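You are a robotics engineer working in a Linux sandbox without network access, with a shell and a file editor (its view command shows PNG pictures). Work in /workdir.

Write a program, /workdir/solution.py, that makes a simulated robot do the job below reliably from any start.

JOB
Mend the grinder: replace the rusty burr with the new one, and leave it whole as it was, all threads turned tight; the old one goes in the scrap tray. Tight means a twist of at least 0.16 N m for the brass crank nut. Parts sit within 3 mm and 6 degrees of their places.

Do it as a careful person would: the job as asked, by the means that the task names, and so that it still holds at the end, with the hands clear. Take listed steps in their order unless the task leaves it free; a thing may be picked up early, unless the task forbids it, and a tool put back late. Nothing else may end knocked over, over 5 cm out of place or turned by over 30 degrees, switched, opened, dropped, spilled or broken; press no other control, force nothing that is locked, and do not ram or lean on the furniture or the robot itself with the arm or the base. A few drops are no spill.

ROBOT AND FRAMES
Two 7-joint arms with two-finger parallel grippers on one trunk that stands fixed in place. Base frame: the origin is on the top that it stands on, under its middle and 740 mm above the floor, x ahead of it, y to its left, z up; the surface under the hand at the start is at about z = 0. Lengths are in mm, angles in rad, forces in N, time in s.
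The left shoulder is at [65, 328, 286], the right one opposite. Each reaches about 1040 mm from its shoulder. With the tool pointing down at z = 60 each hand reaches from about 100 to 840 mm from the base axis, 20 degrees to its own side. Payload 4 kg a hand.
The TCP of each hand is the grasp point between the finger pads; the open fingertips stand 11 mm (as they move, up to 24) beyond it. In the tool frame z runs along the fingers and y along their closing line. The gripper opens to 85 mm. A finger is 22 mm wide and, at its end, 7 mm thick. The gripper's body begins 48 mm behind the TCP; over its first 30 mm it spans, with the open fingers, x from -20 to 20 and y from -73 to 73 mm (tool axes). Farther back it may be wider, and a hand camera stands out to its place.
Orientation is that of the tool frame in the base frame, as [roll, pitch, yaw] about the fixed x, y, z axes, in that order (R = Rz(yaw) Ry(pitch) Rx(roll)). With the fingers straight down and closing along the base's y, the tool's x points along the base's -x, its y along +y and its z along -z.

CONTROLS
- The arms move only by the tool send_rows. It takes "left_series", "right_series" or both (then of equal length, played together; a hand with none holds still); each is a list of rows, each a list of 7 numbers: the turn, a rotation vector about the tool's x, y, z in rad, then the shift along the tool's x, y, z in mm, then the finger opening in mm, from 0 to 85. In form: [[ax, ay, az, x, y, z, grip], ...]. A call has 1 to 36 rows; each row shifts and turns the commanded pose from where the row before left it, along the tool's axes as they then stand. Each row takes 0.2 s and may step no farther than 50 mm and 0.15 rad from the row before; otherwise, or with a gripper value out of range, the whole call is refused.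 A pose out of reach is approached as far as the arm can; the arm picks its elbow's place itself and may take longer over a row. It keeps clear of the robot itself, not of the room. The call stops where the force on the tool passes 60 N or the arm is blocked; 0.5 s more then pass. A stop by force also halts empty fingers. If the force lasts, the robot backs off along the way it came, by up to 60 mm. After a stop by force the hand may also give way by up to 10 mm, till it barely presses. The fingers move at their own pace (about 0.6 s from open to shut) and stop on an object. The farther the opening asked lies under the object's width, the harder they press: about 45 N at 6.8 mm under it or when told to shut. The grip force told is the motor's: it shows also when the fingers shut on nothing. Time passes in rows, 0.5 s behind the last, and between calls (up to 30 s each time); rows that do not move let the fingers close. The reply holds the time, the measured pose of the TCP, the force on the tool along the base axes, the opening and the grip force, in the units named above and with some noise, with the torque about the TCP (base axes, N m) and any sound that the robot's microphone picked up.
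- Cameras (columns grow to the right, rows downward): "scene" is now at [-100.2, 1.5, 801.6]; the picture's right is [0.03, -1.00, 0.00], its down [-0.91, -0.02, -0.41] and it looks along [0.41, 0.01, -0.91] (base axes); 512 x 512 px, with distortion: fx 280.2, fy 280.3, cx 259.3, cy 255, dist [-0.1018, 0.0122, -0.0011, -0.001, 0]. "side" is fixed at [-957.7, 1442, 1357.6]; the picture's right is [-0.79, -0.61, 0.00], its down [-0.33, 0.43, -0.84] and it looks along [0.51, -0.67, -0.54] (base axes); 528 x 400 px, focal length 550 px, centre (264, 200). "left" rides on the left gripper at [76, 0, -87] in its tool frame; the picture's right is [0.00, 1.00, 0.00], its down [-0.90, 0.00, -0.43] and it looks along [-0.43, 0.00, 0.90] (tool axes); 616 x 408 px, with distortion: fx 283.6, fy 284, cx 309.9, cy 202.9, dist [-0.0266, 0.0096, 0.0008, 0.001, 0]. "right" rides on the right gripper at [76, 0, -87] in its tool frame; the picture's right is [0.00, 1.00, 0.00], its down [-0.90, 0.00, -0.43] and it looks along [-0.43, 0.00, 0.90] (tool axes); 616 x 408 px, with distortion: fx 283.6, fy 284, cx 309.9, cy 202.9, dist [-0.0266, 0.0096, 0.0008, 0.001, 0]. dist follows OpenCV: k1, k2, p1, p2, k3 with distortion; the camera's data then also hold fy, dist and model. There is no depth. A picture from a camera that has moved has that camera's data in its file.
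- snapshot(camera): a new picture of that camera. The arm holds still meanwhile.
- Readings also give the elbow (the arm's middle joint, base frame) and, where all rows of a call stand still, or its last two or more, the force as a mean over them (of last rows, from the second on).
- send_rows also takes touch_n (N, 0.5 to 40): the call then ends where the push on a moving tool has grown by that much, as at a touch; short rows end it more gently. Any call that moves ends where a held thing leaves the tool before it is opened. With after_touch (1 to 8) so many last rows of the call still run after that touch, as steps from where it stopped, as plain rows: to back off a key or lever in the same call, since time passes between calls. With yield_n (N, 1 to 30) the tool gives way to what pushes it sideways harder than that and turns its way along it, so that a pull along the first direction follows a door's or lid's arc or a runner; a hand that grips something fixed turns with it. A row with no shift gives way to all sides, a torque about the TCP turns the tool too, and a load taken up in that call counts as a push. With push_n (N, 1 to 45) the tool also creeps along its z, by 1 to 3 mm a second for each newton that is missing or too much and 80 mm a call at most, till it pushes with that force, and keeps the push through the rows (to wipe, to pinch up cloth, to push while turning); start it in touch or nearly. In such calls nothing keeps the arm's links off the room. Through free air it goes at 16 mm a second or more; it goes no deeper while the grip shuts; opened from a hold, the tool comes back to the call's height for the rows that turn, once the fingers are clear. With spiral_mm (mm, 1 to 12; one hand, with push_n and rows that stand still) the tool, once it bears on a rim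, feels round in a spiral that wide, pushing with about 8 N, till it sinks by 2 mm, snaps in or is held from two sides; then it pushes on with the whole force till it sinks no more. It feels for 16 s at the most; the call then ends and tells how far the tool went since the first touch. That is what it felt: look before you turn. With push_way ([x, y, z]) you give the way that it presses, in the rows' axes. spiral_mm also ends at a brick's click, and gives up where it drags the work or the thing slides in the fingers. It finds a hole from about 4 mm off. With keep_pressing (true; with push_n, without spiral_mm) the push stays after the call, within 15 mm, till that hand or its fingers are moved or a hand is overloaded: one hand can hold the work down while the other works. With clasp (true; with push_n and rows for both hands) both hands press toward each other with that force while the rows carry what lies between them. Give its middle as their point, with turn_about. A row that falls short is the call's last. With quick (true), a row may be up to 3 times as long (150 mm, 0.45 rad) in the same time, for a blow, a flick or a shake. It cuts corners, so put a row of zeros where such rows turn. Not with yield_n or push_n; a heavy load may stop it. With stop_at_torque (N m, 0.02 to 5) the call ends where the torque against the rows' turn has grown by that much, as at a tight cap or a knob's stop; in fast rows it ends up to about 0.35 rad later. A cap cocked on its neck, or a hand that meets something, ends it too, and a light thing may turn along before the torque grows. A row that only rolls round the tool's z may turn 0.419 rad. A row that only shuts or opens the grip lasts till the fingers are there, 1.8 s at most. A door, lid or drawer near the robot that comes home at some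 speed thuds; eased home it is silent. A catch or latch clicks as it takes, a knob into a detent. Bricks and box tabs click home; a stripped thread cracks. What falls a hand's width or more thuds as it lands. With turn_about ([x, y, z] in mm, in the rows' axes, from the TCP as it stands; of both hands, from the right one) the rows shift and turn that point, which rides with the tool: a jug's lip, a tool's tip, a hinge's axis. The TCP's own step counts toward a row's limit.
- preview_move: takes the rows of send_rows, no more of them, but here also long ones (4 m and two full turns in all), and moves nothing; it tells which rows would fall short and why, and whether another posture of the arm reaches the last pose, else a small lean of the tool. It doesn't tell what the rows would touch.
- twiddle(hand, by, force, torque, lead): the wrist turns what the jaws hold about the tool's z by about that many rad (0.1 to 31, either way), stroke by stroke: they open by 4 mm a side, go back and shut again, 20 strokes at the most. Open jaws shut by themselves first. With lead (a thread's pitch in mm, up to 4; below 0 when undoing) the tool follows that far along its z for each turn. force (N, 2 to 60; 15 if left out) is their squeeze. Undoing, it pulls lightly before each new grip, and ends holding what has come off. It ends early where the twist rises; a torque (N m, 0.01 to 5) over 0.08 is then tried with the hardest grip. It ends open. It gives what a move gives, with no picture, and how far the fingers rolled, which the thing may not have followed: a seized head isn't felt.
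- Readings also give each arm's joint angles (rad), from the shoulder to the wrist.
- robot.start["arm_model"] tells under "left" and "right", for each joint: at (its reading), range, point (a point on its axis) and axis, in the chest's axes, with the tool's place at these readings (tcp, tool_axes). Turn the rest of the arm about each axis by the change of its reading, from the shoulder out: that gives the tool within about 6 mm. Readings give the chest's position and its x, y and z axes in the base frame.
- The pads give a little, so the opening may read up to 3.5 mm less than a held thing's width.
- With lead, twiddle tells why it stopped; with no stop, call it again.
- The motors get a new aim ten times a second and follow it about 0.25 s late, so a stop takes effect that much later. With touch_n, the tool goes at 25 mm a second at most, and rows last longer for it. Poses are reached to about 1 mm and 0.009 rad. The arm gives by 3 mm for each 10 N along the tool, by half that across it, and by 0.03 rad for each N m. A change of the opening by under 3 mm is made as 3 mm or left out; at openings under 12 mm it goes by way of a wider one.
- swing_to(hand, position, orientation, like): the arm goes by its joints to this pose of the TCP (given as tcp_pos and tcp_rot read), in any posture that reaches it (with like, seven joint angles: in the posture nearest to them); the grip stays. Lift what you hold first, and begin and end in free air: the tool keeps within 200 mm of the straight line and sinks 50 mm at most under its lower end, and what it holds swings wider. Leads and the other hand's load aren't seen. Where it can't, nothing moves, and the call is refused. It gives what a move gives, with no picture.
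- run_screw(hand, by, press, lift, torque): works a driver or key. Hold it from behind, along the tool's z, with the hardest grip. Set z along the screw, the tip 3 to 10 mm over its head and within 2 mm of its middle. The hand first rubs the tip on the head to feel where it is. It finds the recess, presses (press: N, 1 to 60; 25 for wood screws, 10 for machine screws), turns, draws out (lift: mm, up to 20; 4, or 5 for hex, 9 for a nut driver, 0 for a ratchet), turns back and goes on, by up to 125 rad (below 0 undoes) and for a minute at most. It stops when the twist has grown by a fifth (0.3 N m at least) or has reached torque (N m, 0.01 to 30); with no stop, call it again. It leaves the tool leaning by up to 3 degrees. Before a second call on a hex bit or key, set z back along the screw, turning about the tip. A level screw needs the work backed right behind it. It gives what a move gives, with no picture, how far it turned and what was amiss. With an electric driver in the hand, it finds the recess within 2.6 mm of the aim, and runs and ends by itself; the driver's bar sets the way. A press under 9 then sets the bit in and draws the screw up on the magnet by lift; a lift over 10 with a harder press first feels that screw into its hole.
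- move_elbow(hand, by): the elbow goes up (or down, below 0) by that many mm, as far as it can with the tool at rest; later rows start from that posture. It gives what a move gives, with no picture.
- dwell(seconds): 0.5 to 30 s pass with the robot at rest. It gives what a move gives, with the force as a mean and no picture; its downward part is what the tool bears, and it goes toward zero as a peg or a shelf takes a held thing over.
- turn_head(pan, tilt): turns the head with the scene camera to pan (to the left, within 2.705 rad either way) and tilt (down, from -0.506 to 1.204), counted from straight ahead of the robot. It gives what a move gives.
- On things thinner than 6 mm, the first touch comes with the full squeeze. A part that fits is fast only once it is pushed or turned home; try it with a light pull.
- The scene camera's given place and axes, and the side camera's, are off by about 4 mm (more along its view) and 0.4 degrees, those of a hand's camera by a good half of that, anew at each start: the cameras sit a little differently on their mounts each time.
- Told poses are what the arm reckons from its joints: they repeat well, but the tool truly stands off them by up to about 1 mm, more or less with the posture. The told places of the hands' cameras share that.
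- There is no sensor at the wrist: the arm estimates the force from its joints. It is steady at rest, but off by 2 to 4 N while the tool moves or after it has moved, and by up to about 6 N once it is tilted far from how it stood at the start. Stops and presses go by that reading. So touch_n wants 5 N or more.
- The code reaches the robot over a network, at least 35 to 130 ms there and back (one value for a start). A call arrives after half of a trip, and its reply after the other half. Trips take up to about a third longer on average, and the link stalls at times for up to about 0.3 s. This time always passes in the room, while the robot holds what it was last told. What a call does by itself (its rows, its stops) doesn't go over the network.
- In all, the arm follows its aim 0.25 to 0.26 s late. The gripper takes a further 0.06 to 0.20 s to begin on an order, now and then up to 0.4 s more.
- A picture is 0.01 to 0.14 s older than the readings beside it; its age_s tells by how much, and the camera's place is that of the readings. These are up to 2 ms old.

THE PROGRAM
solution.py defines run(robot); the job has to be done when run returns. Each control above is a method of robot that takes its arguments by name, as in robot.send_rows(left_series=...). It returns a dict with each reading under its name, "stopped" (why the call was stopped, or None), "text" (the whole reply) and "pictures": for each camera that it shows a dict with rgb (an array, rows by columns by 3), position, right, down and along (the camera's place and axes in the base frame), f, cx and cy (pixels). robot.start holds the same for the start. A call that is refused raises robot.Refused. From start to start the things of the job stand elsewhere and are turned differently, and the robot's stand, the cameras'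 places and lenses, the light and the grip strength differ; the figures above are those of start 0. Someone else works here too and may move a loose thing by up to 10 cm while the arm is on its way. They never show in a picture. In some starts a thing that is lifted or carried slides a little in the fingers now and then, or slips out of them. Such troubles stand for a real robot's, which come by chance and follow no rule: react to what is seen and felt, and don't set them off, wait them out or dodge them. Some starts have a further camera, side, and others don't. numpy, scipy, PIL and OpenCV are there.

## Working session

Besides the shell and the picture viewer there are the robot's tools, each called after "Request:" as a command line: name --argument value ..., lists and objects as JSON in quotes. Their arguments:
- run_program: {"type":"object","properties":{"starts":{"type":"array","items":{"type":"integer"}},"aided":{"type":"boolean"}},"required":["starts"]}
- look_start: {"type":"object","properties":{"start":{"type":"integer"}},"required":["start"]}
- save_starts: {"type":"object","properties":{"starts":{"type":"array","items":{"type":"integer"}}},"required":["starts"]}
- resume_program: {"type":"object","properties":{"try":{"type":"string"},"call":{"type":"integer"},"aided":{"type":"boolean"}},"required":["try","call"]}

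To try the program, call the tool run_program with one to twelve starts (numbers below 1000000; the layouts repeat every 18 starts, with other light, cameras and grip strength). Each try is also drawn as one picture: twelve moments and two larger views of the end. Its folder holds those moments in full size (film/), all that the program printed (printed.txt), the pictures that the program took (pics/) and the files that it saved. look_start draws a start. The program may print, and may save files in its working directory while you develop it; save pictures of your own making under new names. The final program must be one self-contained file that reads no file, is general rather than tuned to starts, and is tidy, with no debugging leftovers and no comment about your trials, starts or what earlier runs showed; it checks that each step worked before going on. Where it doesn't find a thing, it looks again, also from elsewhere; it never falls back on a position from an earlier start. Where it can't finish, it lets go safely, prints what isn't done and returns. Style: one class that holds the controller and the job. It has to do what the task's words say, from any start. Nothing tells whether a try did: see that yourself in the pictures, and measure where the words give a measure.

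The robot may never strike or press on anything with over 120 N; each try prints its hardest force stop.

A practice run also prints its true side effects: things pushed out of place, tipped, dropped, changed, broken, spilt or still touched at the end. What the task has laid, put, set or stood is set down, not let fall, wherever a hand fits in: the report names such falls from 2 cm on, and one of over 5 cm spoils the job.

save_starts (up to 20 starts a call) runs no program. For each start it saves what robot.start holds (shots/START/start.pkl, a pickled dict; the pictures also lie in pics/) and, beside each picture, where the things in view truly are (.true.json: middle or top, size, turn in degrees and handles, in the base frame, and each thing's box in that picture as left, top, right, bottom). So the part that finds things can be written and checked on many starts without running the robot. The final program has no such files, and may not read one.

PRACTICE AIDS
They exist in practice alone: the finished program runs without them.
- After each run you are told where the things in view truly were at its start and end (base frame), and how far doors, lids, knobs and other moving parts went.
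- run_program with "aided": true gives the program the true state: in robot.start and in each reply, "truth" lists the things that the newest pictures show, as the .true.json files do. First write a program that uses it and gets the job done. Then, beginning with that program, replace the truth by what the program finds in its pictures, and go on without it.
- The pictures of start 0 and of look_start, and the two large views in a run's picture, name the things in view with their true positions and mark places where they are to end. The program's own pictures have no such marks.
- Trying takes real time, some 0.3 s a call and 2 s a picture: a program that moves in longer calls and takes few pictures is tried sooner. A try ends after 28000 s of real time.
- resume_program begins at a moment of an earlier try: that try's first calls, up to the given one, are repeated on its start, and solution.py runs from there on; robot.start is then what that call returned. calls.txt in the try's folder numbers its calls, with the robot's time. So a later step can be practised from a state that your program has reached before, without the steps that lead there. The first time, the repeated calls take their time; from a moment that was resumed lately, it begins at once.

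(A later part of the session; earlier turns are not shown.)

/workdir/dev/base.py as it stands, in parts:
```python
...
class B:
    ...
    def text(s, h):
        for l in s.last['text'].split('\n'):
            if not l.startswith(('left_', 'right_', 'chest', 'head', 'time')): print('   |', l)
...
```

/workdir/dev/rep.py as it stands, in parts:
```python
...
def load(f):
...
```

```bash
cd /workdir && cat src/job.py
```

```text
    # ------------------------------------------------------------------ handling parts

    def grasp_pose(self, grip):
        """The tool's pose in the frame of the part that it grasps."""
        return self.pose(grip.tcp, grip.yaw * UP) @ self.pose(turn=(0, grip.lean, 0)) @ DOWN

    def clear_height(self, name):
        """How high a part's foot has to be for it and the fingers to be clear of the grinder."""
        return self.SHAFT_TOP + (26 if name in ('nut', 'crank') else 14)

    def choose_grip(self, name, unsure):
        """The grip for a loose part: the usual one, unless its lie is unsure or another suits the arm far better."""
        grips, pose = self.shapes[name].grips, self.at[name]
        yaws = YAWS if self.is_round(name) else [self.yaw_of(pose)]
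        costs = [self.yaw_costs(pose[:3, 3], yaws, self.grasp_pose(grip), 70, [name]).min() + 3 * abs(grip.lean)
                 for grip in grips]
        costs[0] += np.inf if unsure else -10
        return grips[np.argmin(costs)]

    def aim_at(self, name, yaw):
        """The tool's pose for the chosen grip of a part; a round part is taken as if it stood at this yaw."""
        pose, grasp = self.at[name], self.grasp_pose(self.grip)
        level = self.pose(pose[:3, 3], (yaw if self.is_round(name) else self.yaw_of(pose)) * UP)
        if name != 'crank':
            self.at[name] = level
        elif name in self.fitted:
            return self.raised(level @ grasp, grasp[0, 3] * pose[2, 0] - 1.5)
        return level @ grasp

    def approach(self, name):
        """Bring the open fingers round a part. A fallen one that looks different each time is taken by feel."""
        on_grinder = name in self.fitted
        skip = [name] + ['body', *self.fitted] * on_grinder
        if name not in self.at:
            self.search(name)
        for attempt in range(5):
            unsure = name == self.fallen and attempt == 3
            self.grip = self.GRIPS[name] if on_grinder else self.choose_grip(name, unsure)
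            if self.opening != self.grip.wide:
                self.jaws(self.grip.wide)
            place, grasp = self.at[name][:3, 3], self.grasp_pose(self.grip)
            rise = max(225 - place[2] - grasp[2, 3], 40) if on_grinder else 70
            yaw = self.yaw_of(self.best_yaw(place, grasp, rise, skip, swing=np.pi / 2 * (name == 'nut' and on_grinder)))
            self.travel(self.raised(self.aim_at(name, yaw), rise))
            if unsure or self.find(name):
                goal = self.aim_at(name, yaw)
                self.move([self.raised(goal, rise)])
                self.move([self.raised(goal, 20)], 10.0, touch_n=8)
                self.centre(self.raised(goal, 18), np.zeros(3))
                if on_grinder or self.grip is not self.GRIPS[name] or self.find(name, 2.5):
                    break
        else:
            raise self.Setback(f'the {name} does not stay in its place')
        self.aim_at(name, yaw)
        if self.follow([goal], 3.0, touch_n=7) and self.tool()[2, 3] > goal[2, 3] + self.leeway(2):
            raise self.Setback(f'the fingers met something above the {name}')

    def leeway(self, usual):
        """How far a measure may be off; more so with a grip that only carries a fallen part."""
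        return usual + 4 * (self.fallen is not None and self.grip is not self.shapes[self.fallen].grips[0])

    def close_on(self, name, opening=None):
        self.jaws(opening or self.grip.shut)
        if abs(self.reading('gripper_width') - self.grip.width) > self.leeway(2.5):
            self.jaws(self.grip.wide)
            raise self.Setback(f'the fingers did not close on the {name}')
        self.held, self.hold = name, inv(self.tool()) @ self.at[name]
        self.hold[1, 3] = inv(self.grasp_pose(self.grip))[1, 3]

    def upright(self, place=None):
        """The tool pose that holds the part upright, with its foot at this place or where it is."""
        pose = self.aim @ self.hold
        return self.pose(pose[:3, 3] if place is None else place, self.yaw_of(pose) * UP) @ inv(self.hold)

    def draw_off(self):
        """Lift the held part straight up the shaft."""
        name, start = self.held, (self.aim @ self.hold)[:3, 3]
        self.move([self.upright(start + 0.5 * UP)], 3.0)
        for _ in range(4):
            if not self.follow([self.upright([*start[:2], self.clear_height(name)])], 5.0, touch_n=12):
                del self.fitted[name]
                return
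            self.follow([self.upright([*start[:2], self.at[name][2, 3] - 1])], 2.0, touch_n=8)
        self.follow([self.upright(start)], 3.0, touch_n=8)
        raise self.Setback(f'the {name} sticks on the shaft')

    def take(self, name):
        """Pick a part up, from the grinder or the table. One that is needed but lies badly is first stood up."""
        for _ in range(8):
            if self.held and self.grip is not self.GRIPS[name] and name != 'old burr':
                self.put_aside()
            if self.held:
                return
            self.approach(name)
            if name == 'nut' and name in self.fitted:
                self.unscrew()
            else:
                self.close_on(name)
            if self.grip is not self.GRIPS[name]:
                self.move([self.raised(self.aim, 80)], 12.0)
                self.hold = self.hold @ self.shapes[name].lie @ inv(self.grip.then.lie)
                self.shapes[name] = self.grip.then
                continue
            self.fallen = None
            if name in self.fitted:
                self.draw_off()
            else:
                self.move([self.raised(self.aim, 45)], 12.0)
            self.measure_hold(self.look())
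        raise self.Setback(f'the {name} does not stay upright')

    def let_go(self, name, opening=None):
        """Open the fingers and draw them up."""
        self.held = None
        self.jaws(opening or self.grip.wide)
        height = 225 if name in self.fitted else self.aim[2, 3] + 70
        self.move([self.raised(self.aim, max(height - self.aim[2, 3], 30))], 10.0, touch_n=10)

    def set_down(self, pose, opening=None):
        """Stand the held part at this pose, by touch. One that has slid in the fingers comes to rest earlier."""
        name, goal = self.held, pose @ inv(self.hold)
        self.move([self.raised(goal, 14)], 10.0, touch_n=8)
        for force, early in ((6, 5), (9, 12)):
            touched = self.follow([self.raised(goal, -8)], 2.0, touch_n=force)
            if touched and self.at[name][2, 3] < pose[2, 3] + early:
                self.at[name] = pose
                return self.let_go(name, opening)
        raise self.Setback(f'the {name} did not come to rest at the height expected')

    def free_places(self, name):
        """Bare places for a part, with their costs: near the grinder, but clear of everything and of the edges."""
        places = self.places(15)
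        cells = self.cell(places)
        size = {'nut': 20, 'hopper': 30}.get(name, 55)
        room = self.distance(places + 10 * UP) - size
        cost = (np.maximum(85 - room, 0) / 20) ** 2 + (np.maximum(size + 20 - self.pick(self.bare, cells), 0) / 8) ** 2
        cost += (np.maximum(160 - self.pick(self.inland, cells), 0) / 40) ** 2
        cost += norm(places - self.at['body'][:3, 3], axis=1) / 120
        to_shoulder = self.shoulder * [1, 1, 0] - places
        from_trunk = np.min([norm(places + share * to_shoulder, axis=1) for share in (0, 0.2, 0.4)], 0)
        cost += (np.maximum(230 - from_trunk, 0) / 25) ** 2
        for height in (40, self.CLEAR):
            cost += self.posture(np.array([self.pose(place + height * UP) @ DOWN for place in places]))[0]
        for height in (300, 450, 600):
            cost += (np.maximum(150 - self.distance(places + height * UP), 0) / 25) ** 2
        waiting = 'new burr' in self.at and 'new burr' not in (*self.fitted, name)
        for pose in self.awkward + ([self.at['new burr']] if waiting else []):
            cost += (np.maximum(170 - norm(places[:, :2] - pose[:2, 3], axis=1), 0) / 40) ** 2
        for _ in range(12):
            place = places[cost.argmin()]
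            yield cost.min(), place
            cost[norm(places - place, axis=1) < 50] = np.inf

    def put_aside(self):
        """Stand the held part on a free place of the table, where it is also easily taken again."""
        name, shape = self.held, self.shapes[self.held]
        corners = np.vstack(shape.solids)
        middle = self.pose((corners.min(0) + corners.max(0)) * [-0.5, -0.5, 0])
        options = []
        for cost, place in self.free_places(name):
            later = self.yaw_costs(place, YAWS, middle @ self.grasp_pose(shape.grips[0]), 70, [name])
            costs = self.yaw_costs(place, YAWS, middle @ inv(self.hold), 60)
            costs += later.min() if self.is_round(name) else later
            options.append((cost + costs.min() / 2, self.pose(place, YAWS[costs.argmin()] * UP) @ middle))
        pose = min(options, key=lambda option: option[0])[1]
        self.travel(self.raised(pose @ inv(self.hold), 50))
        self.set_down(pose)
        self.find(name)

    def scrapped(self):
        loose = 'old burr' not in (self.held, *self.fitted)
        return loose and self.over('tray', self.at['old burr'][None, :3, 3], (46, 31))[0]

    def scrap(self):
        """Take the old burr and stand it in the tray, unless it is seen to lie there."""
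        if self.scrapped() and self.find('tray') and self.scrapped():
            self.fallen = None
            return
        self.take('old burr')
        if 'tray' not in self.at:
            self.search('tray')
        for _ in range(5):
            tray = self.at['tray']
            pose = self.best_yaw(tray[:3, 3] + self.TRAY_FLOOR * UP, inv(self.hold), 110, ['tray'],
                                 3 * np.cos(YAWS - self.yaw_of(tray)) ** 2)
            self.travel(self.raised(pose @ inv(self.hold), 110))
            if self.find('tray'):
                pose[:2, 3] = self.at['tray'][:2, 3] - 6 * pose[:2, 0]
                pose[2, 3] = self.TRAY_FLOOR
                self.move([self.raised(pose @ inv(self.hold), rise) for rise in (110, 50)], 10.0, touch_n=10)
                if self.find('tray', 5.0):
                    break
        else:
            raise self.Setback('the tray does not stay in its place')
        self.set_down(pose, self.grip.width + 9)
        self.find('old burr')
        if not self.scrapped():
            raise self.Setback('the old burr is not in the tray')
        self.fallen = None

    def slide_on(self):
        """Put the held part on the shaft and push it down to its seat; the nut goes as far as the thread."""
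        name = self.held
        high, entry = self.clear_height(name), self.ENTRY[name]
        home = self.SEAT[name] + {'nut': 11, 'hopper': 3}.get(name, 6)
        for _ in range(4):
            pose = self.seat(name)
            if name != 'crank':
                pose = self.best_yaw(pose[:3, 3], inv(self.hold), high - pose[2, 3], ['body', *self.fitted],
                                     swing=np.pi / 2 * (name == 'nut'))
            self.travel(self.raised(pose, high - pose[2, 3]) @ inv(self.hold))
            if self.find('body'):
                break
        else:
            raise self.Setback('the grinder does not stay in its place')
        yaw = self.yaw_of(self.seat(name) if name == 'crank' else pose)

        def tool_at(height, offset=(0, 0)):
            return self.pose(self.at['body'][:3, 3] + height * UP, yaw * UP) @ self.pose((*offset, 0)) @ inv(self.hold)

        offsets = [(0, 0), (0, 0), (0.8, 0), (-0.8, 0), (0, 0.8), (0, -0.8), (1.6, 0), (-1.6, 0)]
        for attempt, offset in enumerate(offsets):
            if attempt % 2 == 0:
                self.move([tool_at(entry + 8 if attempt else high)], 6.0)
                view = self.look()
                self.measure_hold(view)
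                if not self.locate(view, 'body', 30):
                    raise self.Setback('the grinder is not where it was')
            self.move([tool_at(entry + 8, offset)], 8.0, touch_n=10)
            self.centre(tool_at(entry + 3, offset), self.hold[:3, 3])
            for force in (6, 10):
                self.follow([tool_at(self.SEAT[name] - 5, offset)], 3.0, touch_n=force)
                height = self.at[name][2, 3] - self.at['body'][2, 3]
                if height < home or height > entry - 3:
                    break
            if height < home:
                self.fitted[name] = inv(self.at['body']) @ self.seat(name)
                return
            self.follow([self.raised(self.aim, entry + 4 - height)], 4.0, touch_n=15)
        raise self.Setback(f'the {name} does not go on')

    def sag(self):
        """The angle between the crank, as it was last seen, and its seat."""
        return norm(self.between(self.seat('crank'), self.at['crank'])[0])

    def settle_crank(self, limit):
        """Let go of the crank with its hub caught on the shaft's shoulder, where it sags least."""
        for push, press, tilt in ((2.5, 4.5, 0.03), (3, 6, 0.03), (4, 6, 0.03), (4, 6, 0.015), (3, 6, 0.015)):
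            if not self.held:
                self.approach('crank')
                self.close_on('crank')
                self.move([self.seat('crank') @ inv(self.hold)], 3.0)
            top = self.pose(12.7 * UP)
            start, hand = self.aim @ self.hold @ top, inv(self.hold @ top)
            wiggle = [(press, tilt, yaw) for yaw in (0.05, -0.05, 0.03, 0)]
            for motion in ([(0, 0, 0)], [(press, tilt, 0)], wiggle, [(1, tilt + 0.015, 0)]):
                self.move([start @ self.pose((push, 0, -dip), (0, nod, yaw)) @ hand for dip, nod, yaw in motion], 1.0)
            self.let_go('crank')
            self.find('crank')
            if self.sag() < limit:
                return

    def check_crank(self):
        """Look at the crank from above its arm, and settle it again if it has sagged under the turning nut."""
        self.grip = self.GRIPS['crank']
        self.travel(self.raised(self.aim_at('crank', 0.0), 58))
        self.find('crank')
        if self.sag() > 0.072:
            self.settle_crank(0.072)
        if self.sag() > 0.1:
            raise self.Failed('the crank does not stay level')

    # ------------------------------------------------------------------ the nut

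    def roll(self, angle, press=0.0):
        """Push the hand ahead by press, and roll it about its own axis; an angle above zero tightens."""
        start = self.aim @ self.pose(press * UP)
        self.move([start @ self.pose(turn=share * angle * UP) for share in (0, 0.5, 1)])

    def regrip(self, middle, lead, turns):
        """Open the fingers and roll them to the yaw middle + lead, round the nut that is turns off its seat."""
        self.held = None
        self.jaws(38)
        self.roll(self.wrap(self.split(self.aim)[0] - middle) - lead)
        self.at['nut'] = self.pose(self.seat('nut')[:3, 3] + turns * self.PITCH * UP, (middle + lead) * UP)
        self.move([self.at['nut'] @ self.grasp_pose(self.grip)])

    def comes_off(self):
        """Pull at the held nut, by less than the grinder weighs. Returns whether it followed."""
        start, height = self.aim, self.tool()[2, 3]
        self.move([self.raised(start, 5)], 2.0)
        if self.tool()[2, 3] > height + 2.2:
            return True
        self.move([start])
        return False

    def unscrew(self):
        """Turn the nut, half a turn a stroke, until it has come off its thread and is held."""
        middle = self.split(self.aim)[0]
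        loose = (self.at['nut'][2, 3] - self.seat('nut')[2, 3]) / self.PITCH
        for turns in np.arange(np.clip(np.floor(loose - 1), 0, self.TURNS), self.TURNS + 4, 0.5):
            self.regrip(middle, -np.pi / 2, min(turns, self.TURNS + 0.5))
            self.close_on('nut')
            self.roll(-np.pi)
            if turns >= self.TURNS and self.comes_off():
                return
        raise self.Setback('the nut does not come off')

    def twist(self):
        """Turn the nut on by one of its flats, with a firm grip. Returns the highest twist that it bore.

        The torque reading varies with the joint angles, so that of the same turn with open jaws is taken off.
        """
        start, torques = self.aim, np.zeros((2, 9))
        for gripping in (0, 1):
            if gripping:
                self.move([start])
                self.close_on('nut')
            for step in range(9):
                self.move([start @ self.pose(turn=0.065 * (step + 1) * UP)])
                torques[gripping, step] = self.reading('torque')[2]
        return np.convolve(torques[1] - torques[0], [0.5, 0.5], 'valid').max()

    def screw_on(self):
        """Turn the nut, which is held on the start of its thread, down until it is tight."""
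        middle = self.split(self.aim)[0]
        self.roll(np.pi / 2)
        for turns in np.arange(self.TURNS - 0.25, -4, -0.5):
            self.regrip(middle, np.pi / 2, max(turns, 0))
            self.close_on('nut', 27)
            self.roll(np.pi / 2 if 0 < turns < 0.5 else np.pi, 1.0)
            if turns < 0.5:
                self.regrip(middle, 0.0, 0.0)
                if self.twist() >= self.TIGHT + 0.06:
                    return self.let_go('nut')
        raise self.Setback('the nut does not become tight')

    # ------------------------------------------------------------------ the job

    def prepare(self):
        """Get both arms out of the way, find the things and choose the arm on the leaflet's open side."""
        for hand in ('left', 'right'):
            self.rest(hand)
        missing = ['leaflet', 'body', 'tray', 'new burr']
        for pan, tilt in ((0.0, 1.0), (0.35, 0.9), (-0.35, 0.9)):
            if missing:
                found = self.survey(missing, pan, tilt)
                missing = [name for name in missing if name not in found]
        side = self.at['body'][1, 3] if 'body' in self.at else 0.0
        side -= self.at['leaflet'][1, 3] if 'leaflet' in self.at else 0.0
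        self.hand, idle = ('left', 'right') if side > 0 else ('right', 'left')
        self.shoulder = self.chain(self.hand, self.REST)[0][1]
        self.at['idle hand'] = self.tool(idle)
        self.aim = self.goal = self.tool()

    def remove(self, name):
        self.take(name)
        self.put_aside()

    def install(self, name):
        self.take(name)
        self.slide_on()
        if name == 'crank':
            return self.settle_crank(0.054)
        if name == 'nut':
            self.screw_on()
        else:
            self.let_go(name)
        self.find(name)
        turn, shift = self.between(self.seat(name), self.at[name])
        if shift[2] > 2.6 or norm(turn[:2]) > 0.07:
            raise self.Setback(f'the {name} is not down on its seat')

    def recover(self):
        """Get the hand into free air after a setback, and find what was lost."""
        self.aim = self.tool()
        if self.held in self.fitted:
            self.let_go(self.held)
        if not self.held:
            self.jaws(min(self.reading('gripper_width') + 12, 85))
        for height in (240, 190, 140):
            above = self.raised(self.aim, max(height - self.aim[2, 3], 0))
            if self.reachable([above]):
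                self.follow([above], 8.0, touch_n=15)
                break
        if np.abs(self.reading('joint angles')[[0, 2]]).max() > 2.3:
            self.move([self.raised(self.aim, 400 - self.aim[2, 3])])
            self.rest(self.hand)
        if self.fallen and not self.held:
            self.jaws(85)
            self.seek(self.fallen)

    def persist(self, action, *arguments):
        """Try a step until it works. After the same setback twice, a held part is set down to be gripped anew."""
        troubles = []
        while len(troubles) < 10:
            try:
                if troubles:
                    self.recover()
                if self.held and troubles and troubles[-2:].count(troubles[-1]) == 2:
                    self.put_aside()
                return action(*arguments)
            except self.Setback as setback:
                troubles.append(str(setback))
                print(f'Setback: {setback}.')
                if not isinstance(setback, self.Lost):
                    self.awkward.append(self.goal)
        raise self.Failed(troubles[-1])

    def withdraw(self):
        """Set down what is still held, and take the hand out of the way."""
        self.fallen = None
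        self.recover()
        if self.held:
            self.put_aside()
        self.travel(self.chain(self.hand, self.REST)[1])

    def run(self):
        steps = [('finding the grinder', self.calibrate)]
        steps += [(f'taking off the {name}', self.remove, name) for name in ('nut', 'crank', 'hopper')]
        steps += [('scrapping the old burr', self.scrap)]
        steps += [(f'fitting the {name}', self.install, name) for name in ('new burr', 'hopper', 'crank', 'nut')]
        steps += [('levelling the crank', self.check_crank)]
        try:
            self.prepare()
            while steps:
                self.persist(*steps[0][1:])
                steps.pop(0)
            print('The grinder is mended.')
        except (self.Failed, self.robot.Refused) as failure:
            print(f'Stopped: {failure}. Not done: {", ".join(step[0] for step in steps)}.')
        try:
            if self.hand:
                self.persist(self.withdraw)
        except (self.Failed, self.robot.Refused) as failure:
            print(f'The hand stays where it is: {failure}.')
```

```bash
cd /workdir && python3 - <<'E'
import json,glob
from PIL import Image, ImageDraw
fs=['243_right','249_right','253_right','257_right','267_right','271_scene']
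W=Image.new('RGB',(616*3,512*2))
for i,f in enumerate(fs):
    im=Image.open(f'runs/063_start168/pics/{f}.png'); d=ImageDraw.Draw(im); d.text((5,5),f,fill='yellow')
    W.paste(im,((i%3)*616,(i//3)*512))
    j=json.load(open(f'runs/063_start168/pics/{f}.json')); print(f,j.get('position'),j.get('along'))
W.save('/tmp/m.png')
E
cat src/motion.py
```

```text
243_right [388.8, -123.0, 340.6] [-0.044, 0.224, -0.9736]
249_right [540.8, -309.1, 223.7] [-0.4329, -0.0038, -0.9015]
253_right [540.8, -309.2, 171.7] [-0.4338, -0.0038, -0.901]
257_right [541.2, -310.4, 199.3] [-0.4332, 0.0043, -0.9013]
267_right [525.6, -266.1, 357.8] [-0.4294, -0.0743, -0.9]
271_scene [-89.6, -0.0, 811.6] [0.5413, -0.0006, -0.8409]
    # ------------------------------------------------------------------ the arm

    def call(self, control, **arguments):
        reply = getattr(self.robot, control)(**arguments)
        self.readings.update(reply)
        return reply

    def reading(self, name):
        return np.array(self.readings[f'{self.hand}_{name}'], float)

    def tool(self, hand=None):
        hand = hand or self.hand
        turn = Rotation.from_euler('xyz', self.readings[hand + '_tcp_rot']).as_rotvec()
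        return self.pose(self.readings[hand + '_tcp_pos'], turn)

    def chain(self, hand, angles):
        """The joints' places and the tool's pose at these joint angles."""
        model = self.robot.start['arm_model'][hand]
        frame = self.pose(self.readings['chest position'])
        frame[:3, :3] = np.transpose(self.readings['chest axes'])
        joints, changes = [], np.subtract(angles, model['at'])
        for point, axis, change in zip(np.array(model['point']), np.array(model['axis']), changes):
            joints.append(self.apply(frame, point))
            frame = frame @ self.pose(point, self.unit(axis) * change) @ self.pose(-point)
        tool = self.pose(model['tcp'])
        tool[:3, :3] = np.transpose(model['tool_axes'])
        return joints, frame @ tool

    def rest(self, hand):
        """Swing an arm, elbow up, to where it hides little of the table."""
        goal = self.chain(hand, self.REST)[1]
        for _ in range(2):
            try:
                self.call('swing_to', hand=hand, position=goal[:3, 3].tolist(), like=self.REST,
                          orientation=Rotation.from_matrix(goal[:3, :3]).as_euler('xyz').tolist())
                break
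            except self.robot.Refused:
                self.call('move_elbow', hand=hand, by=200)
        if hand == self.hand:
            self.aim = self.tool()

    @staticmethod
    def between(start, goal):
        """The turn and the shift, in start's own axes, that lead to goal."""
        step = inv(start) @ goal
        return Rotation.from_matrix(step[:3, :3]).as_rotvec(), step[:3, 3]

    def rows(self, path, step, turn_step=0.145):
        """The rows that lead from the present aim through these poses, and the pose after each row."""
        rows, poses = [], [self.aim]
        for goal in path:
            start, (turn, shift) = poses[-1], self.between(poses[-1], goal)
            rolling = norm([*shift, *turn[:2]]) < 1e-7
            count = int(np.ceil(max(norm(shift) / step, norm(turn) / max(turn_step, 0.41 * rolling), 1)))
            for share in np.arange(1, count + 1) / count:
                poses.append(start @ self.pose(shift * share, turn * share))
                rows.append(np.r_[(*self.between(*poses[-2:]), self.opening)].round(6).tolist())
        return rows, poses[1:]

    def reachable(self, path):
        """Whether the arm could follow this path all the way."""
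        path = [path[0], *path[1:-2:1 + len(path) // 30], *path[-2:]]
        reply = self.robot.preview_move(**{self.hand + '_series': self.rows(path, 900.0, 3.0)[0]})
        return 'hand would fall short' not in reply['text']

    def follow(self, path, step=30.0, **options):
        """Move the tool through these poses. Returns whether it was stopped on the way.

        Half of what the tool then lacks is made up in the next move, unless the grinder holds it back.
        """
        rows, poses = self.rows(path, step)
        share = 0.0 if self.held in self.fitted else 0.5
        for first in range(0, len(rows), 36):
            reply = self.call('send_rows', **{self.hand + '_series': rows[first:first + 36]}, **options)
            goal = poses[:first + 36][-1]
            turn, shift = self.between(goal, self.tool())
            short = norm(shift) > (6 if share else 9) or norm(turn) > 0.05
            self.aim = self.tool() if reply['stopped'] or short else goal @ self.pose(shift * share, turn * share)
            self.check_width()
            if reply['stopped']:
                return True
            if short:
                raise self.Setback('the arm fell short of its aim')
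        return False

    def move(self, path, step=30.0, **options):
        if self.follow(path, step, **options):
            raise self.Setback('the hand met something on its way')

    def raised(self, pose, by):
        return self.pose(by * UP) @ pose

    def jaws(self, opening):
        self.opening = float(opening)
        self.call('send_rows', **{self.hand + '_series': [[0.0] * 6 + [self.opening]]})

    def check_width(self):
        if self.held:
            self.at[self.held] = self.tool() @ self.hold
            if self.reading('gripper_width') < self.grip.width - 4.5:
                self.lose(self.held, 'has slipped out of the fingers')

    def centre(self, goal, point):
        """Go to a tool pose until this point of the tool, by the readings, is over its aim."""
        for _ in range(5):
            self.move([goal], 6.0)
            if norm((self.apply(self.tool(), point) - self.apply(goal, point))[:2]) < 0.35:
                break

    # ------------------------------------------------------------------ planning

    def posture(self, tools):
        """For tool poses taken with the elbow up: their strain, the wrist's roll, the elbows and wrists."""
        wrists = tools[:, :3, 3] - self.HAND * tools[:, :3, 2]
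        span = norm(wrists - self.shoulder, axis=1, keepdims=True)
        line = (wrists - self.shoulder) / span
        above = self.unit(UP - line * line[:, 2:])
        along = np.clip((self.UPPER_ARM ** 2 - self.FOREARM ** 2 + span ** 2) / (2 * span), 0, self.UPPER_ARM)
        elbows = self.shoulder + along * line + np.sqrt(self.UPPER_ARM ** 2 - along ** 2) * above
        forearm = self.unit(wrists - elbows)
        local = np.einsum('nij,ni->nj', tools[:, :3, :3], forearm)
        bend = np.arccos(np.clip(local[:, 2], -1, 1))
        under = (np.cross(np.cross(above, line), forearm) * tools[:, :3, 2]).sum(1)
        ahead = ((elbows - self.shoulder) * self.unit(line * [1, 1, 0])).sum(1)
        excess = [(span[:, 0] - 690) / 15, (320 - span[:, 0]) / 25, (0.65 - bend) / 0.12, (bend - 1.8) / 0.08,
                  (0.15 - under) / 0.12, (20 - ahead) / 50]
        return (np.maximum(excess, 0) ** 2).sum(0), np.arctan2(local[:, 1], local[:, 0]), elbows, wrists

    def distance(self, points, skip=()):
        """About how far the points are from the nearest known thing."""
        nearest = np.full(points.shape[:-1], 1000.0)
        for name, pose in self.at.items():
            if name not in skip and name != self.held:
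                local = self.apply(inv(pose), points)
                for faces in self.shapes[name].faces:
                    nearest = np.minimum(nearest, (local @ faces[:, :3].T + faces[:, 3]).max(-1))
        return nearest

    def crowding(self, tools, skip=(), load=True):
        """A cost for each tool pose that grows as the hand, the forearm or the load come near a thing."""
        balls = self.HAND_BALLS
        if self.held and load:
            corners = self.apply(self.hold, np.vstack([solid[::6] for solid in self.shapes[self.held].bulk]))
            balls = np.vstack([balls, np.column_stack([corners, np.full(len(corners), 3.0)])])
        _, _, elbows, wrists = self.posture(tools)
        points = np.einsum('nij,bj->nbi', tools[:, :3, :3], balls[:, :3]) + tools[:, None, :3, 3]
        forearm = wrists[:, None] + (elbows - wrists)[:, None] * np.array([[0.3], [0.6], [1.0]])
        gap = (self.distance(np.concatenate([points, forearm], 1), skip) - np.r_[balls[:, 3], 55, 55, 60]).min(1)
        return (np.maximum(35 - gap, 0) / 10) ** 2

    def unease(self, tools, skip=()):
        """How poorly each tool pose suits for work.

        That takes in strain, roll, crowding, a wrist beyond the table, and likeness to poses that gave trouble.
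        """
        strain, roll, _, wrists = self.posture(tools)
        beyond = [max(0, 60 - cv2.pointPolygonTest(self.table, (x, y), True)) / 60 for x, y, _ in wrists]
        cost = strain + 0.25 * roll ** 2 + self.crowding(tools, skip, load=False) + np.square(beyond)
        for pose in self.awkward:
            near = norm(tools[:, :2, 3] - pose[:2, 3], axis=1) < 60
            cost += 6 * near * self.ramp((tools[:, :3, :3] * pose[:3, :3]).sum((1, 2)), 2, 3)
        return cost

    def yaw_costs(self, place, yaws, hold, rise, skip=()):
        """For upright poses at a place: how poorly the tool, at hold in their frame, suits there and rise above."""
        tools = np.array([self.pose(place, yaw * UP) for yaw in yaws]) @ hold
        return self.unease(tools, skip) + self.unease(self.raised(tools, rise), skip)

    def best_yaw(self, place, hold, rise, skip=(), extra=0.0, swing=0.0):
        """The upright pose at a place that suits best, with an extra cost for each yaw and room to swing both ways."""
        poses = np.array([self.pose(place, yaw * UP) for yaw in YAWS])
        cost = self.yaw_costs(place, YAWS, hold, rise, skip) + extra
        if swing:
            cost += 100 * (np.abs(self.posture(poses @ hold)[1]) > 2.8)
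            cost = maximum_filter1d(cost, 1 + 2 * round(swing / YAWS[1]), mode='wrap')
        return poses[cost.argmin()]

    def split(self, tool):
        """A tool's attitude as a yaw about the vertical, followed by a lean about a level axis."""
        axis = np.cross(-UP, tool[:3, 2])
        lean = self.unit(axis) * np.arctan2(norm(axis), -tool[2, 2])
        return self.yaw_of(self.pose(turn=-lean) @ tool @ DOWN), lean

    def routes(self, goal):
        """Ways up, across and down to a tool pose, the best first: either way round, level or sloping.

        Ways that come close to a thing are left out; the robot itself sees to it that the arms don't meet.
        """
        start, shift = self.aim, goal[:3, 3] - self.aim[:3, 3]
        (yaw, lean), (end_yaw, end_lean) = self.split(start), self.split(goal)
        lowest = min(max(start[2, 3], goal[2, 3]), self.CLEAR)
        profiles = [(0.5, z, z, z) for z in (lowest, 140, 190, 240, 270, 300, 350, 400)]
        profiles += [(knee, start[2, 3], z, z) for z in (240, 270) if z > start[2, 3] for knee in (0.25, 0.5)]
        profiles += [(knee, z, z, max(goal[2, 3], 120)) for z in (240, 270) if z > goal[2, 3] for knee in (0.5, 0.75)]
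        side = np.sign(self.shoulder[1])
        rolled = -side * self.reading('joint angles')[6]
        routes = []
        for sweep in self.wrap(end_yaw - yaw) + 2 * np.pi * np.arange(-1, 2):
            count = max(norm(shift[:2]) / 30, abs(sweep) / 0.14, norm(end_lean - lean) / 0.1)
            shares = np.linspace(0, 1, 2 + int(count))
            level = np.array([self.pose(start[:3, 3] + share * shift, lean + share * (end_lean - lean))
                              @ self.pose(turn=(yaw + share * sweep) * UP) @ DOWN for share in shares])
            for knee, *heights in profiles:
                across = level.copy()
                across[:, 2, 3] = np.interp(shares, (0, knee, 1), heights)
                low = min(heights) < max(heights[1], lowest)
                if self.crowding(across, ['idle hand']).max() > (4 if low else 6.5):
                    continue
                strain, roll, _, _ = self.posture(across)
                roll = np.unwrap(roll)
                roll = np.abs(roll + 2 * np.pi * np.round((rolled - roll[0]) / (2 * np.pi)) + 0.12 * side)
                wound = max(roll.max() - max(np.pi, roll[0]), 0)
                cost = strain.max() + 2 * self.crowding(across).max() + 300 * wound
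                routes.append((cost + heights[1] / 200 + abs(sweep) / 10 + 3 * low, [*across, goal]))
        routes.sort(key=lambda route: route[0])
        return [route for cost, route in routes[:8] if cost < routes[0][0] + 12]

    def travel(self, goal):
        """Go to a tool pose by the best way that the arm can follow; it feels its way down."""
        self.goal = goal
        for route in self.routes(goal):
            if self.reachable(route):
                break
        else:
            raise self.NoWay('the arm finds no way to its aim')
        self.move([*route[:-1], self.raised(goal, max(min(route[-2][2, 3], self.CLEAR) - goal[2, 3], 0))], 32.0)
        self.mind_elbow()
        if self.aim[2, 3] > goal[2, 3] + 3:
            self.move([goal], 10.0, touch_n=12)

    def mind_elbow(self):
        _, roll, elbows, _ = self.posture(self.tool()[None])
        sunk = elbows[0, 2] - self.reading('elbow')[2]
        if sunk > 60 and abs(roll[0]) < 2.4:
            self.call('move_elbow', hand=self.hand, by=float(sunk))
            self.aim = self.tool()
            self.check_width()
```

View /tmp/m.png

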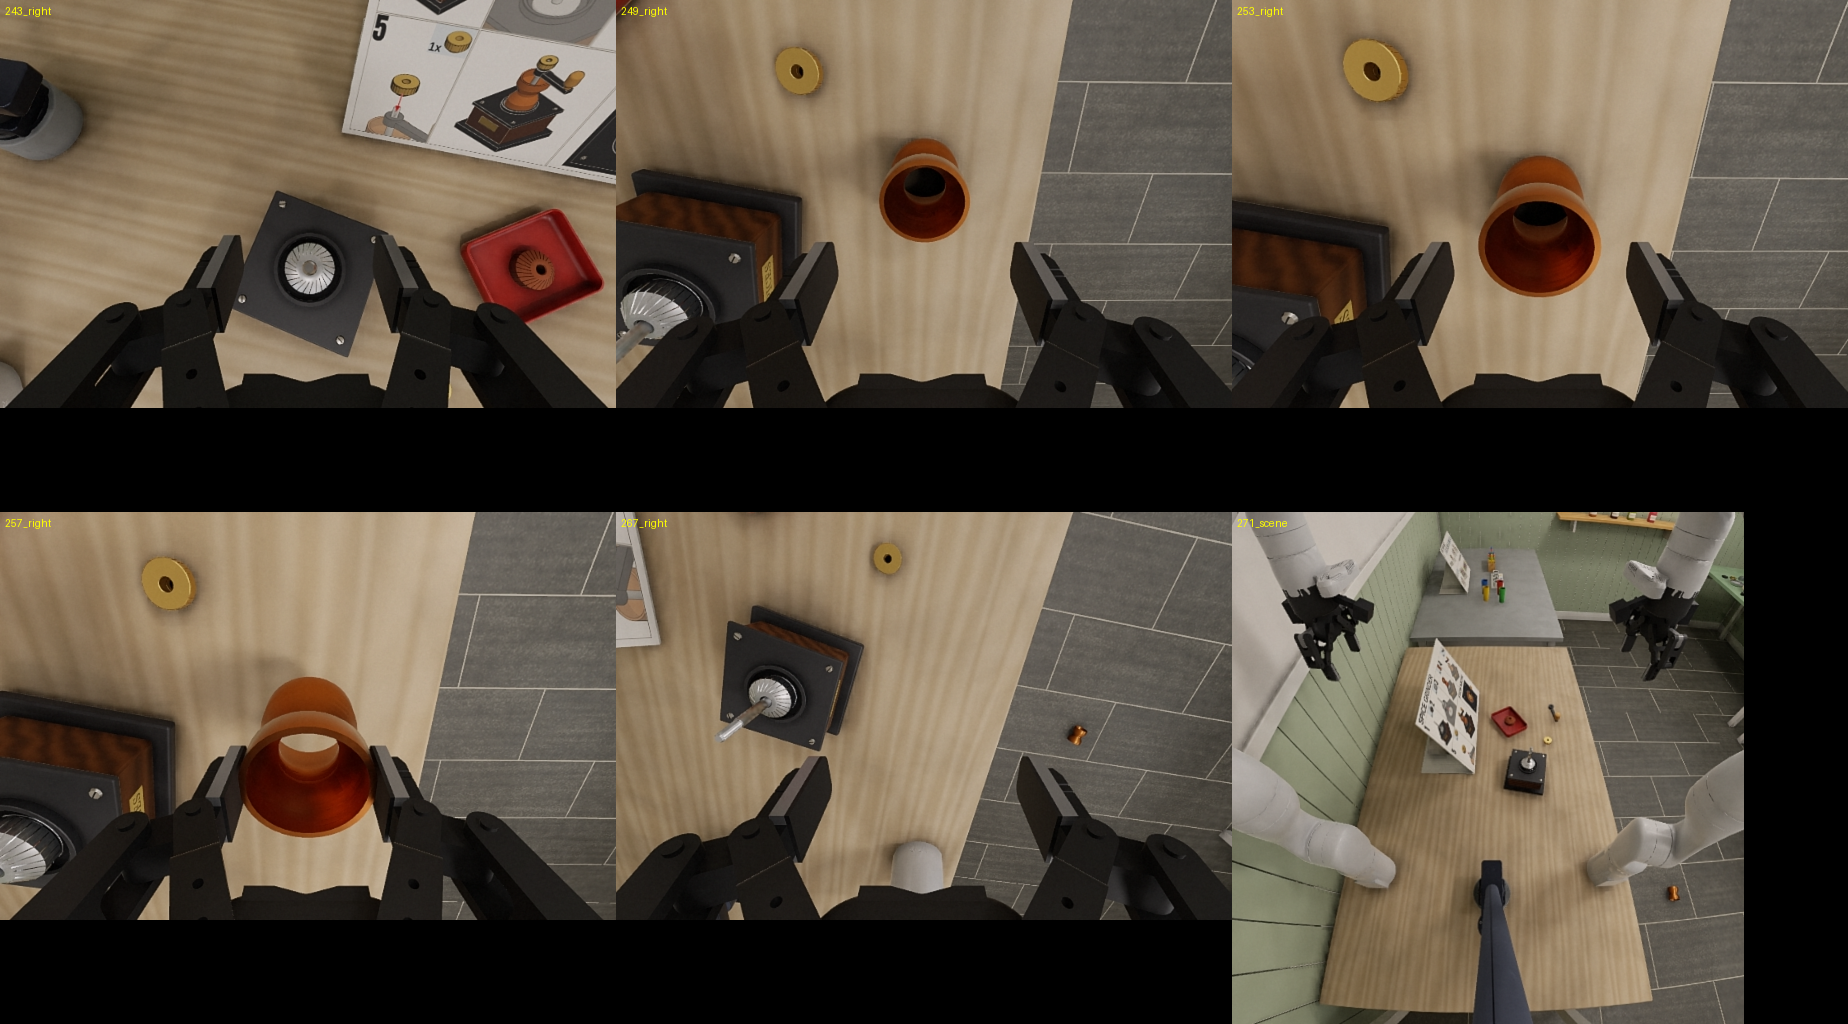

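```bash
cd /workdir; sed -n 1,120p src/head.py
```

```text
"""Replace the rusty burr of a spice grinder with the new one, and put the grinder together again.

Lengths are in mm and angles in rad. A pose is a 4 x 4 matrix in the base frame; the origin of a
thing lies on its axis, at its foot.
"""
from types import SimpleNamespace

import cv2
import numpy as np
from numpy.linalg import inv, norm
from scipy.ndimage import maximum_filter1d
from scipy.optimize import least_squares
from scipy.spatial import ConvexHull
from scipy.spatial.transform import Rotation


UP = np.array([0.0, 0.0, 1.0])
DOWN = np.diag([-1.0, 1.0, -1.0, 1.0])
YAWS = np.arange(36) * np.pi / 18


class Mender:
    """The controller and the job."""

    class Setback(Exception):
        """A step went wrong, but may be tried again."""

    class NoWay(Setback):
        """The arm cannot get to a pose, and has not moved."""

    class Lost(Setback):
        """A part is no longer where it was held or put."""

    class Failed(Exception):
        """The job cannot go on."""

    UPPER_ARM, FOREARM, HAND = 420.8, 314.3, 309.6
    REST = [0.15, 0.0, 0.0, 1.2, 0.0, 1.94, 1.57]
    TRAY_FLOOR, PLATE, SHAFT_TOP = 4.0, 72.0, 172.0
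    PITCH, TURNS, TIGHT = 1.25, 6.0, 0.16
    CLEAR = 270.0

    # The height of each part's foot on the grinder, and the height where it first has to fit.
    SEAT = {'old burr': 75.0, 'new burr': 75.0, 'hopper': 72.0, 'crank': 145.0, 'nut': 158.0}
    ENTRY = {'new burr': 172.0, 'hopper': 88.0, 'crank': 172.0, 'nut': 172.0}

    # The hand leans to take a burr, as the shaft would meet its palm.
    BURR_GRIP = SimpleNamespace(yaw=0.0, lean=0.675, tcp=(5.3, 0, 27.0), wide=62, shut=36, width=43.6)
    GRIPS = {
        'nut': SimpleNamespace(yaw=0.0, lean=0.0, tcp=(0, 0, 25.5), wide=50, shut=20, width=29.6),
        'crank': SimpleNamespace(yaw=0.0, lean=0.0, tcp=(25.5, 0, 25.0), wide=34, shut=0, width=13.0),
        'hopper': SimpleNamespace(yaw=0.0, lean=0.0, tcp=(0, 0, 67.0), wide=80, shut=51, width=58.0),
        'old burr': BURR_GRIP, 'new burr': BURR_GRIP,
    }

    # Further points to grip, with the width there: upright, fallen and across the axis, fallen and along the axis.
    BURR_CONTACTS = [((0, 0, 6.5), 43.6), ((0, 0, 6.5), 43.6), ((0, 0, 11), 22.0)]
    CONTACTS = {
        'nut': [((0, 0, 10), 29.6), ((0, 0, 10), 29.6), ((0, 0, 7.5), 15.0)],
        'crank': [((72.5, 0, 24.5), 24.0), ((72.5, 0, 24.5), 24.0), ((72.5, 0, 20), 39.5)],
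        'hopper': [((0, 0, 58), 58.0), ((0, 0, 11), 52.8), ((0, 0, 33), 65.7)],
        'old burr': BURR_CONTACTS, 'new burr': BURR_CONTACTS,
    }

    # Balls that cover the hand and its cameras: x, y, z in the tool frame, and radius.
    HAND_BALLS = np.array([
        [0, 30, 5, 16], [0, -30, 5, 16], [0, 50, -35, 24], [0, -50, -35, 24], [0, 42, -65, 30], [0, -42, -65, 30],
        [0, 0, -95, 45], [0, 0, -145, 48], [0, 0, -200, 48], [0, 0, -255, 52], [0, 0, -310, 58],
        [80, 0, -95, 28], [60, 25, -165, 32], [60, -25, -165, 32]], float)

    def __init__(self, robot):
        self.robot = robot
        self.readings = dict(robot.start)
        self.shapes = self.build_shapes()
        self.lies = {name: self.build_lies(name) for name in self.GRIPS}
        self.hand = self.shoulder = self.aim = self.goal = None
        self.opening = 85.0
        self.mount = np.eye(4)
        self.wood = self.table = self.bare = self.inland = None
        self.at = {}
        self.fitted = {name: self.pose(self.SEAT[name] * UP) for name in ('old burr', 'hopper', 'crank', 'nut')}
        self.crank_yaw = None
        self.grip = self.held = self.hold = self.fallen = None
        self.awkward = []
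```

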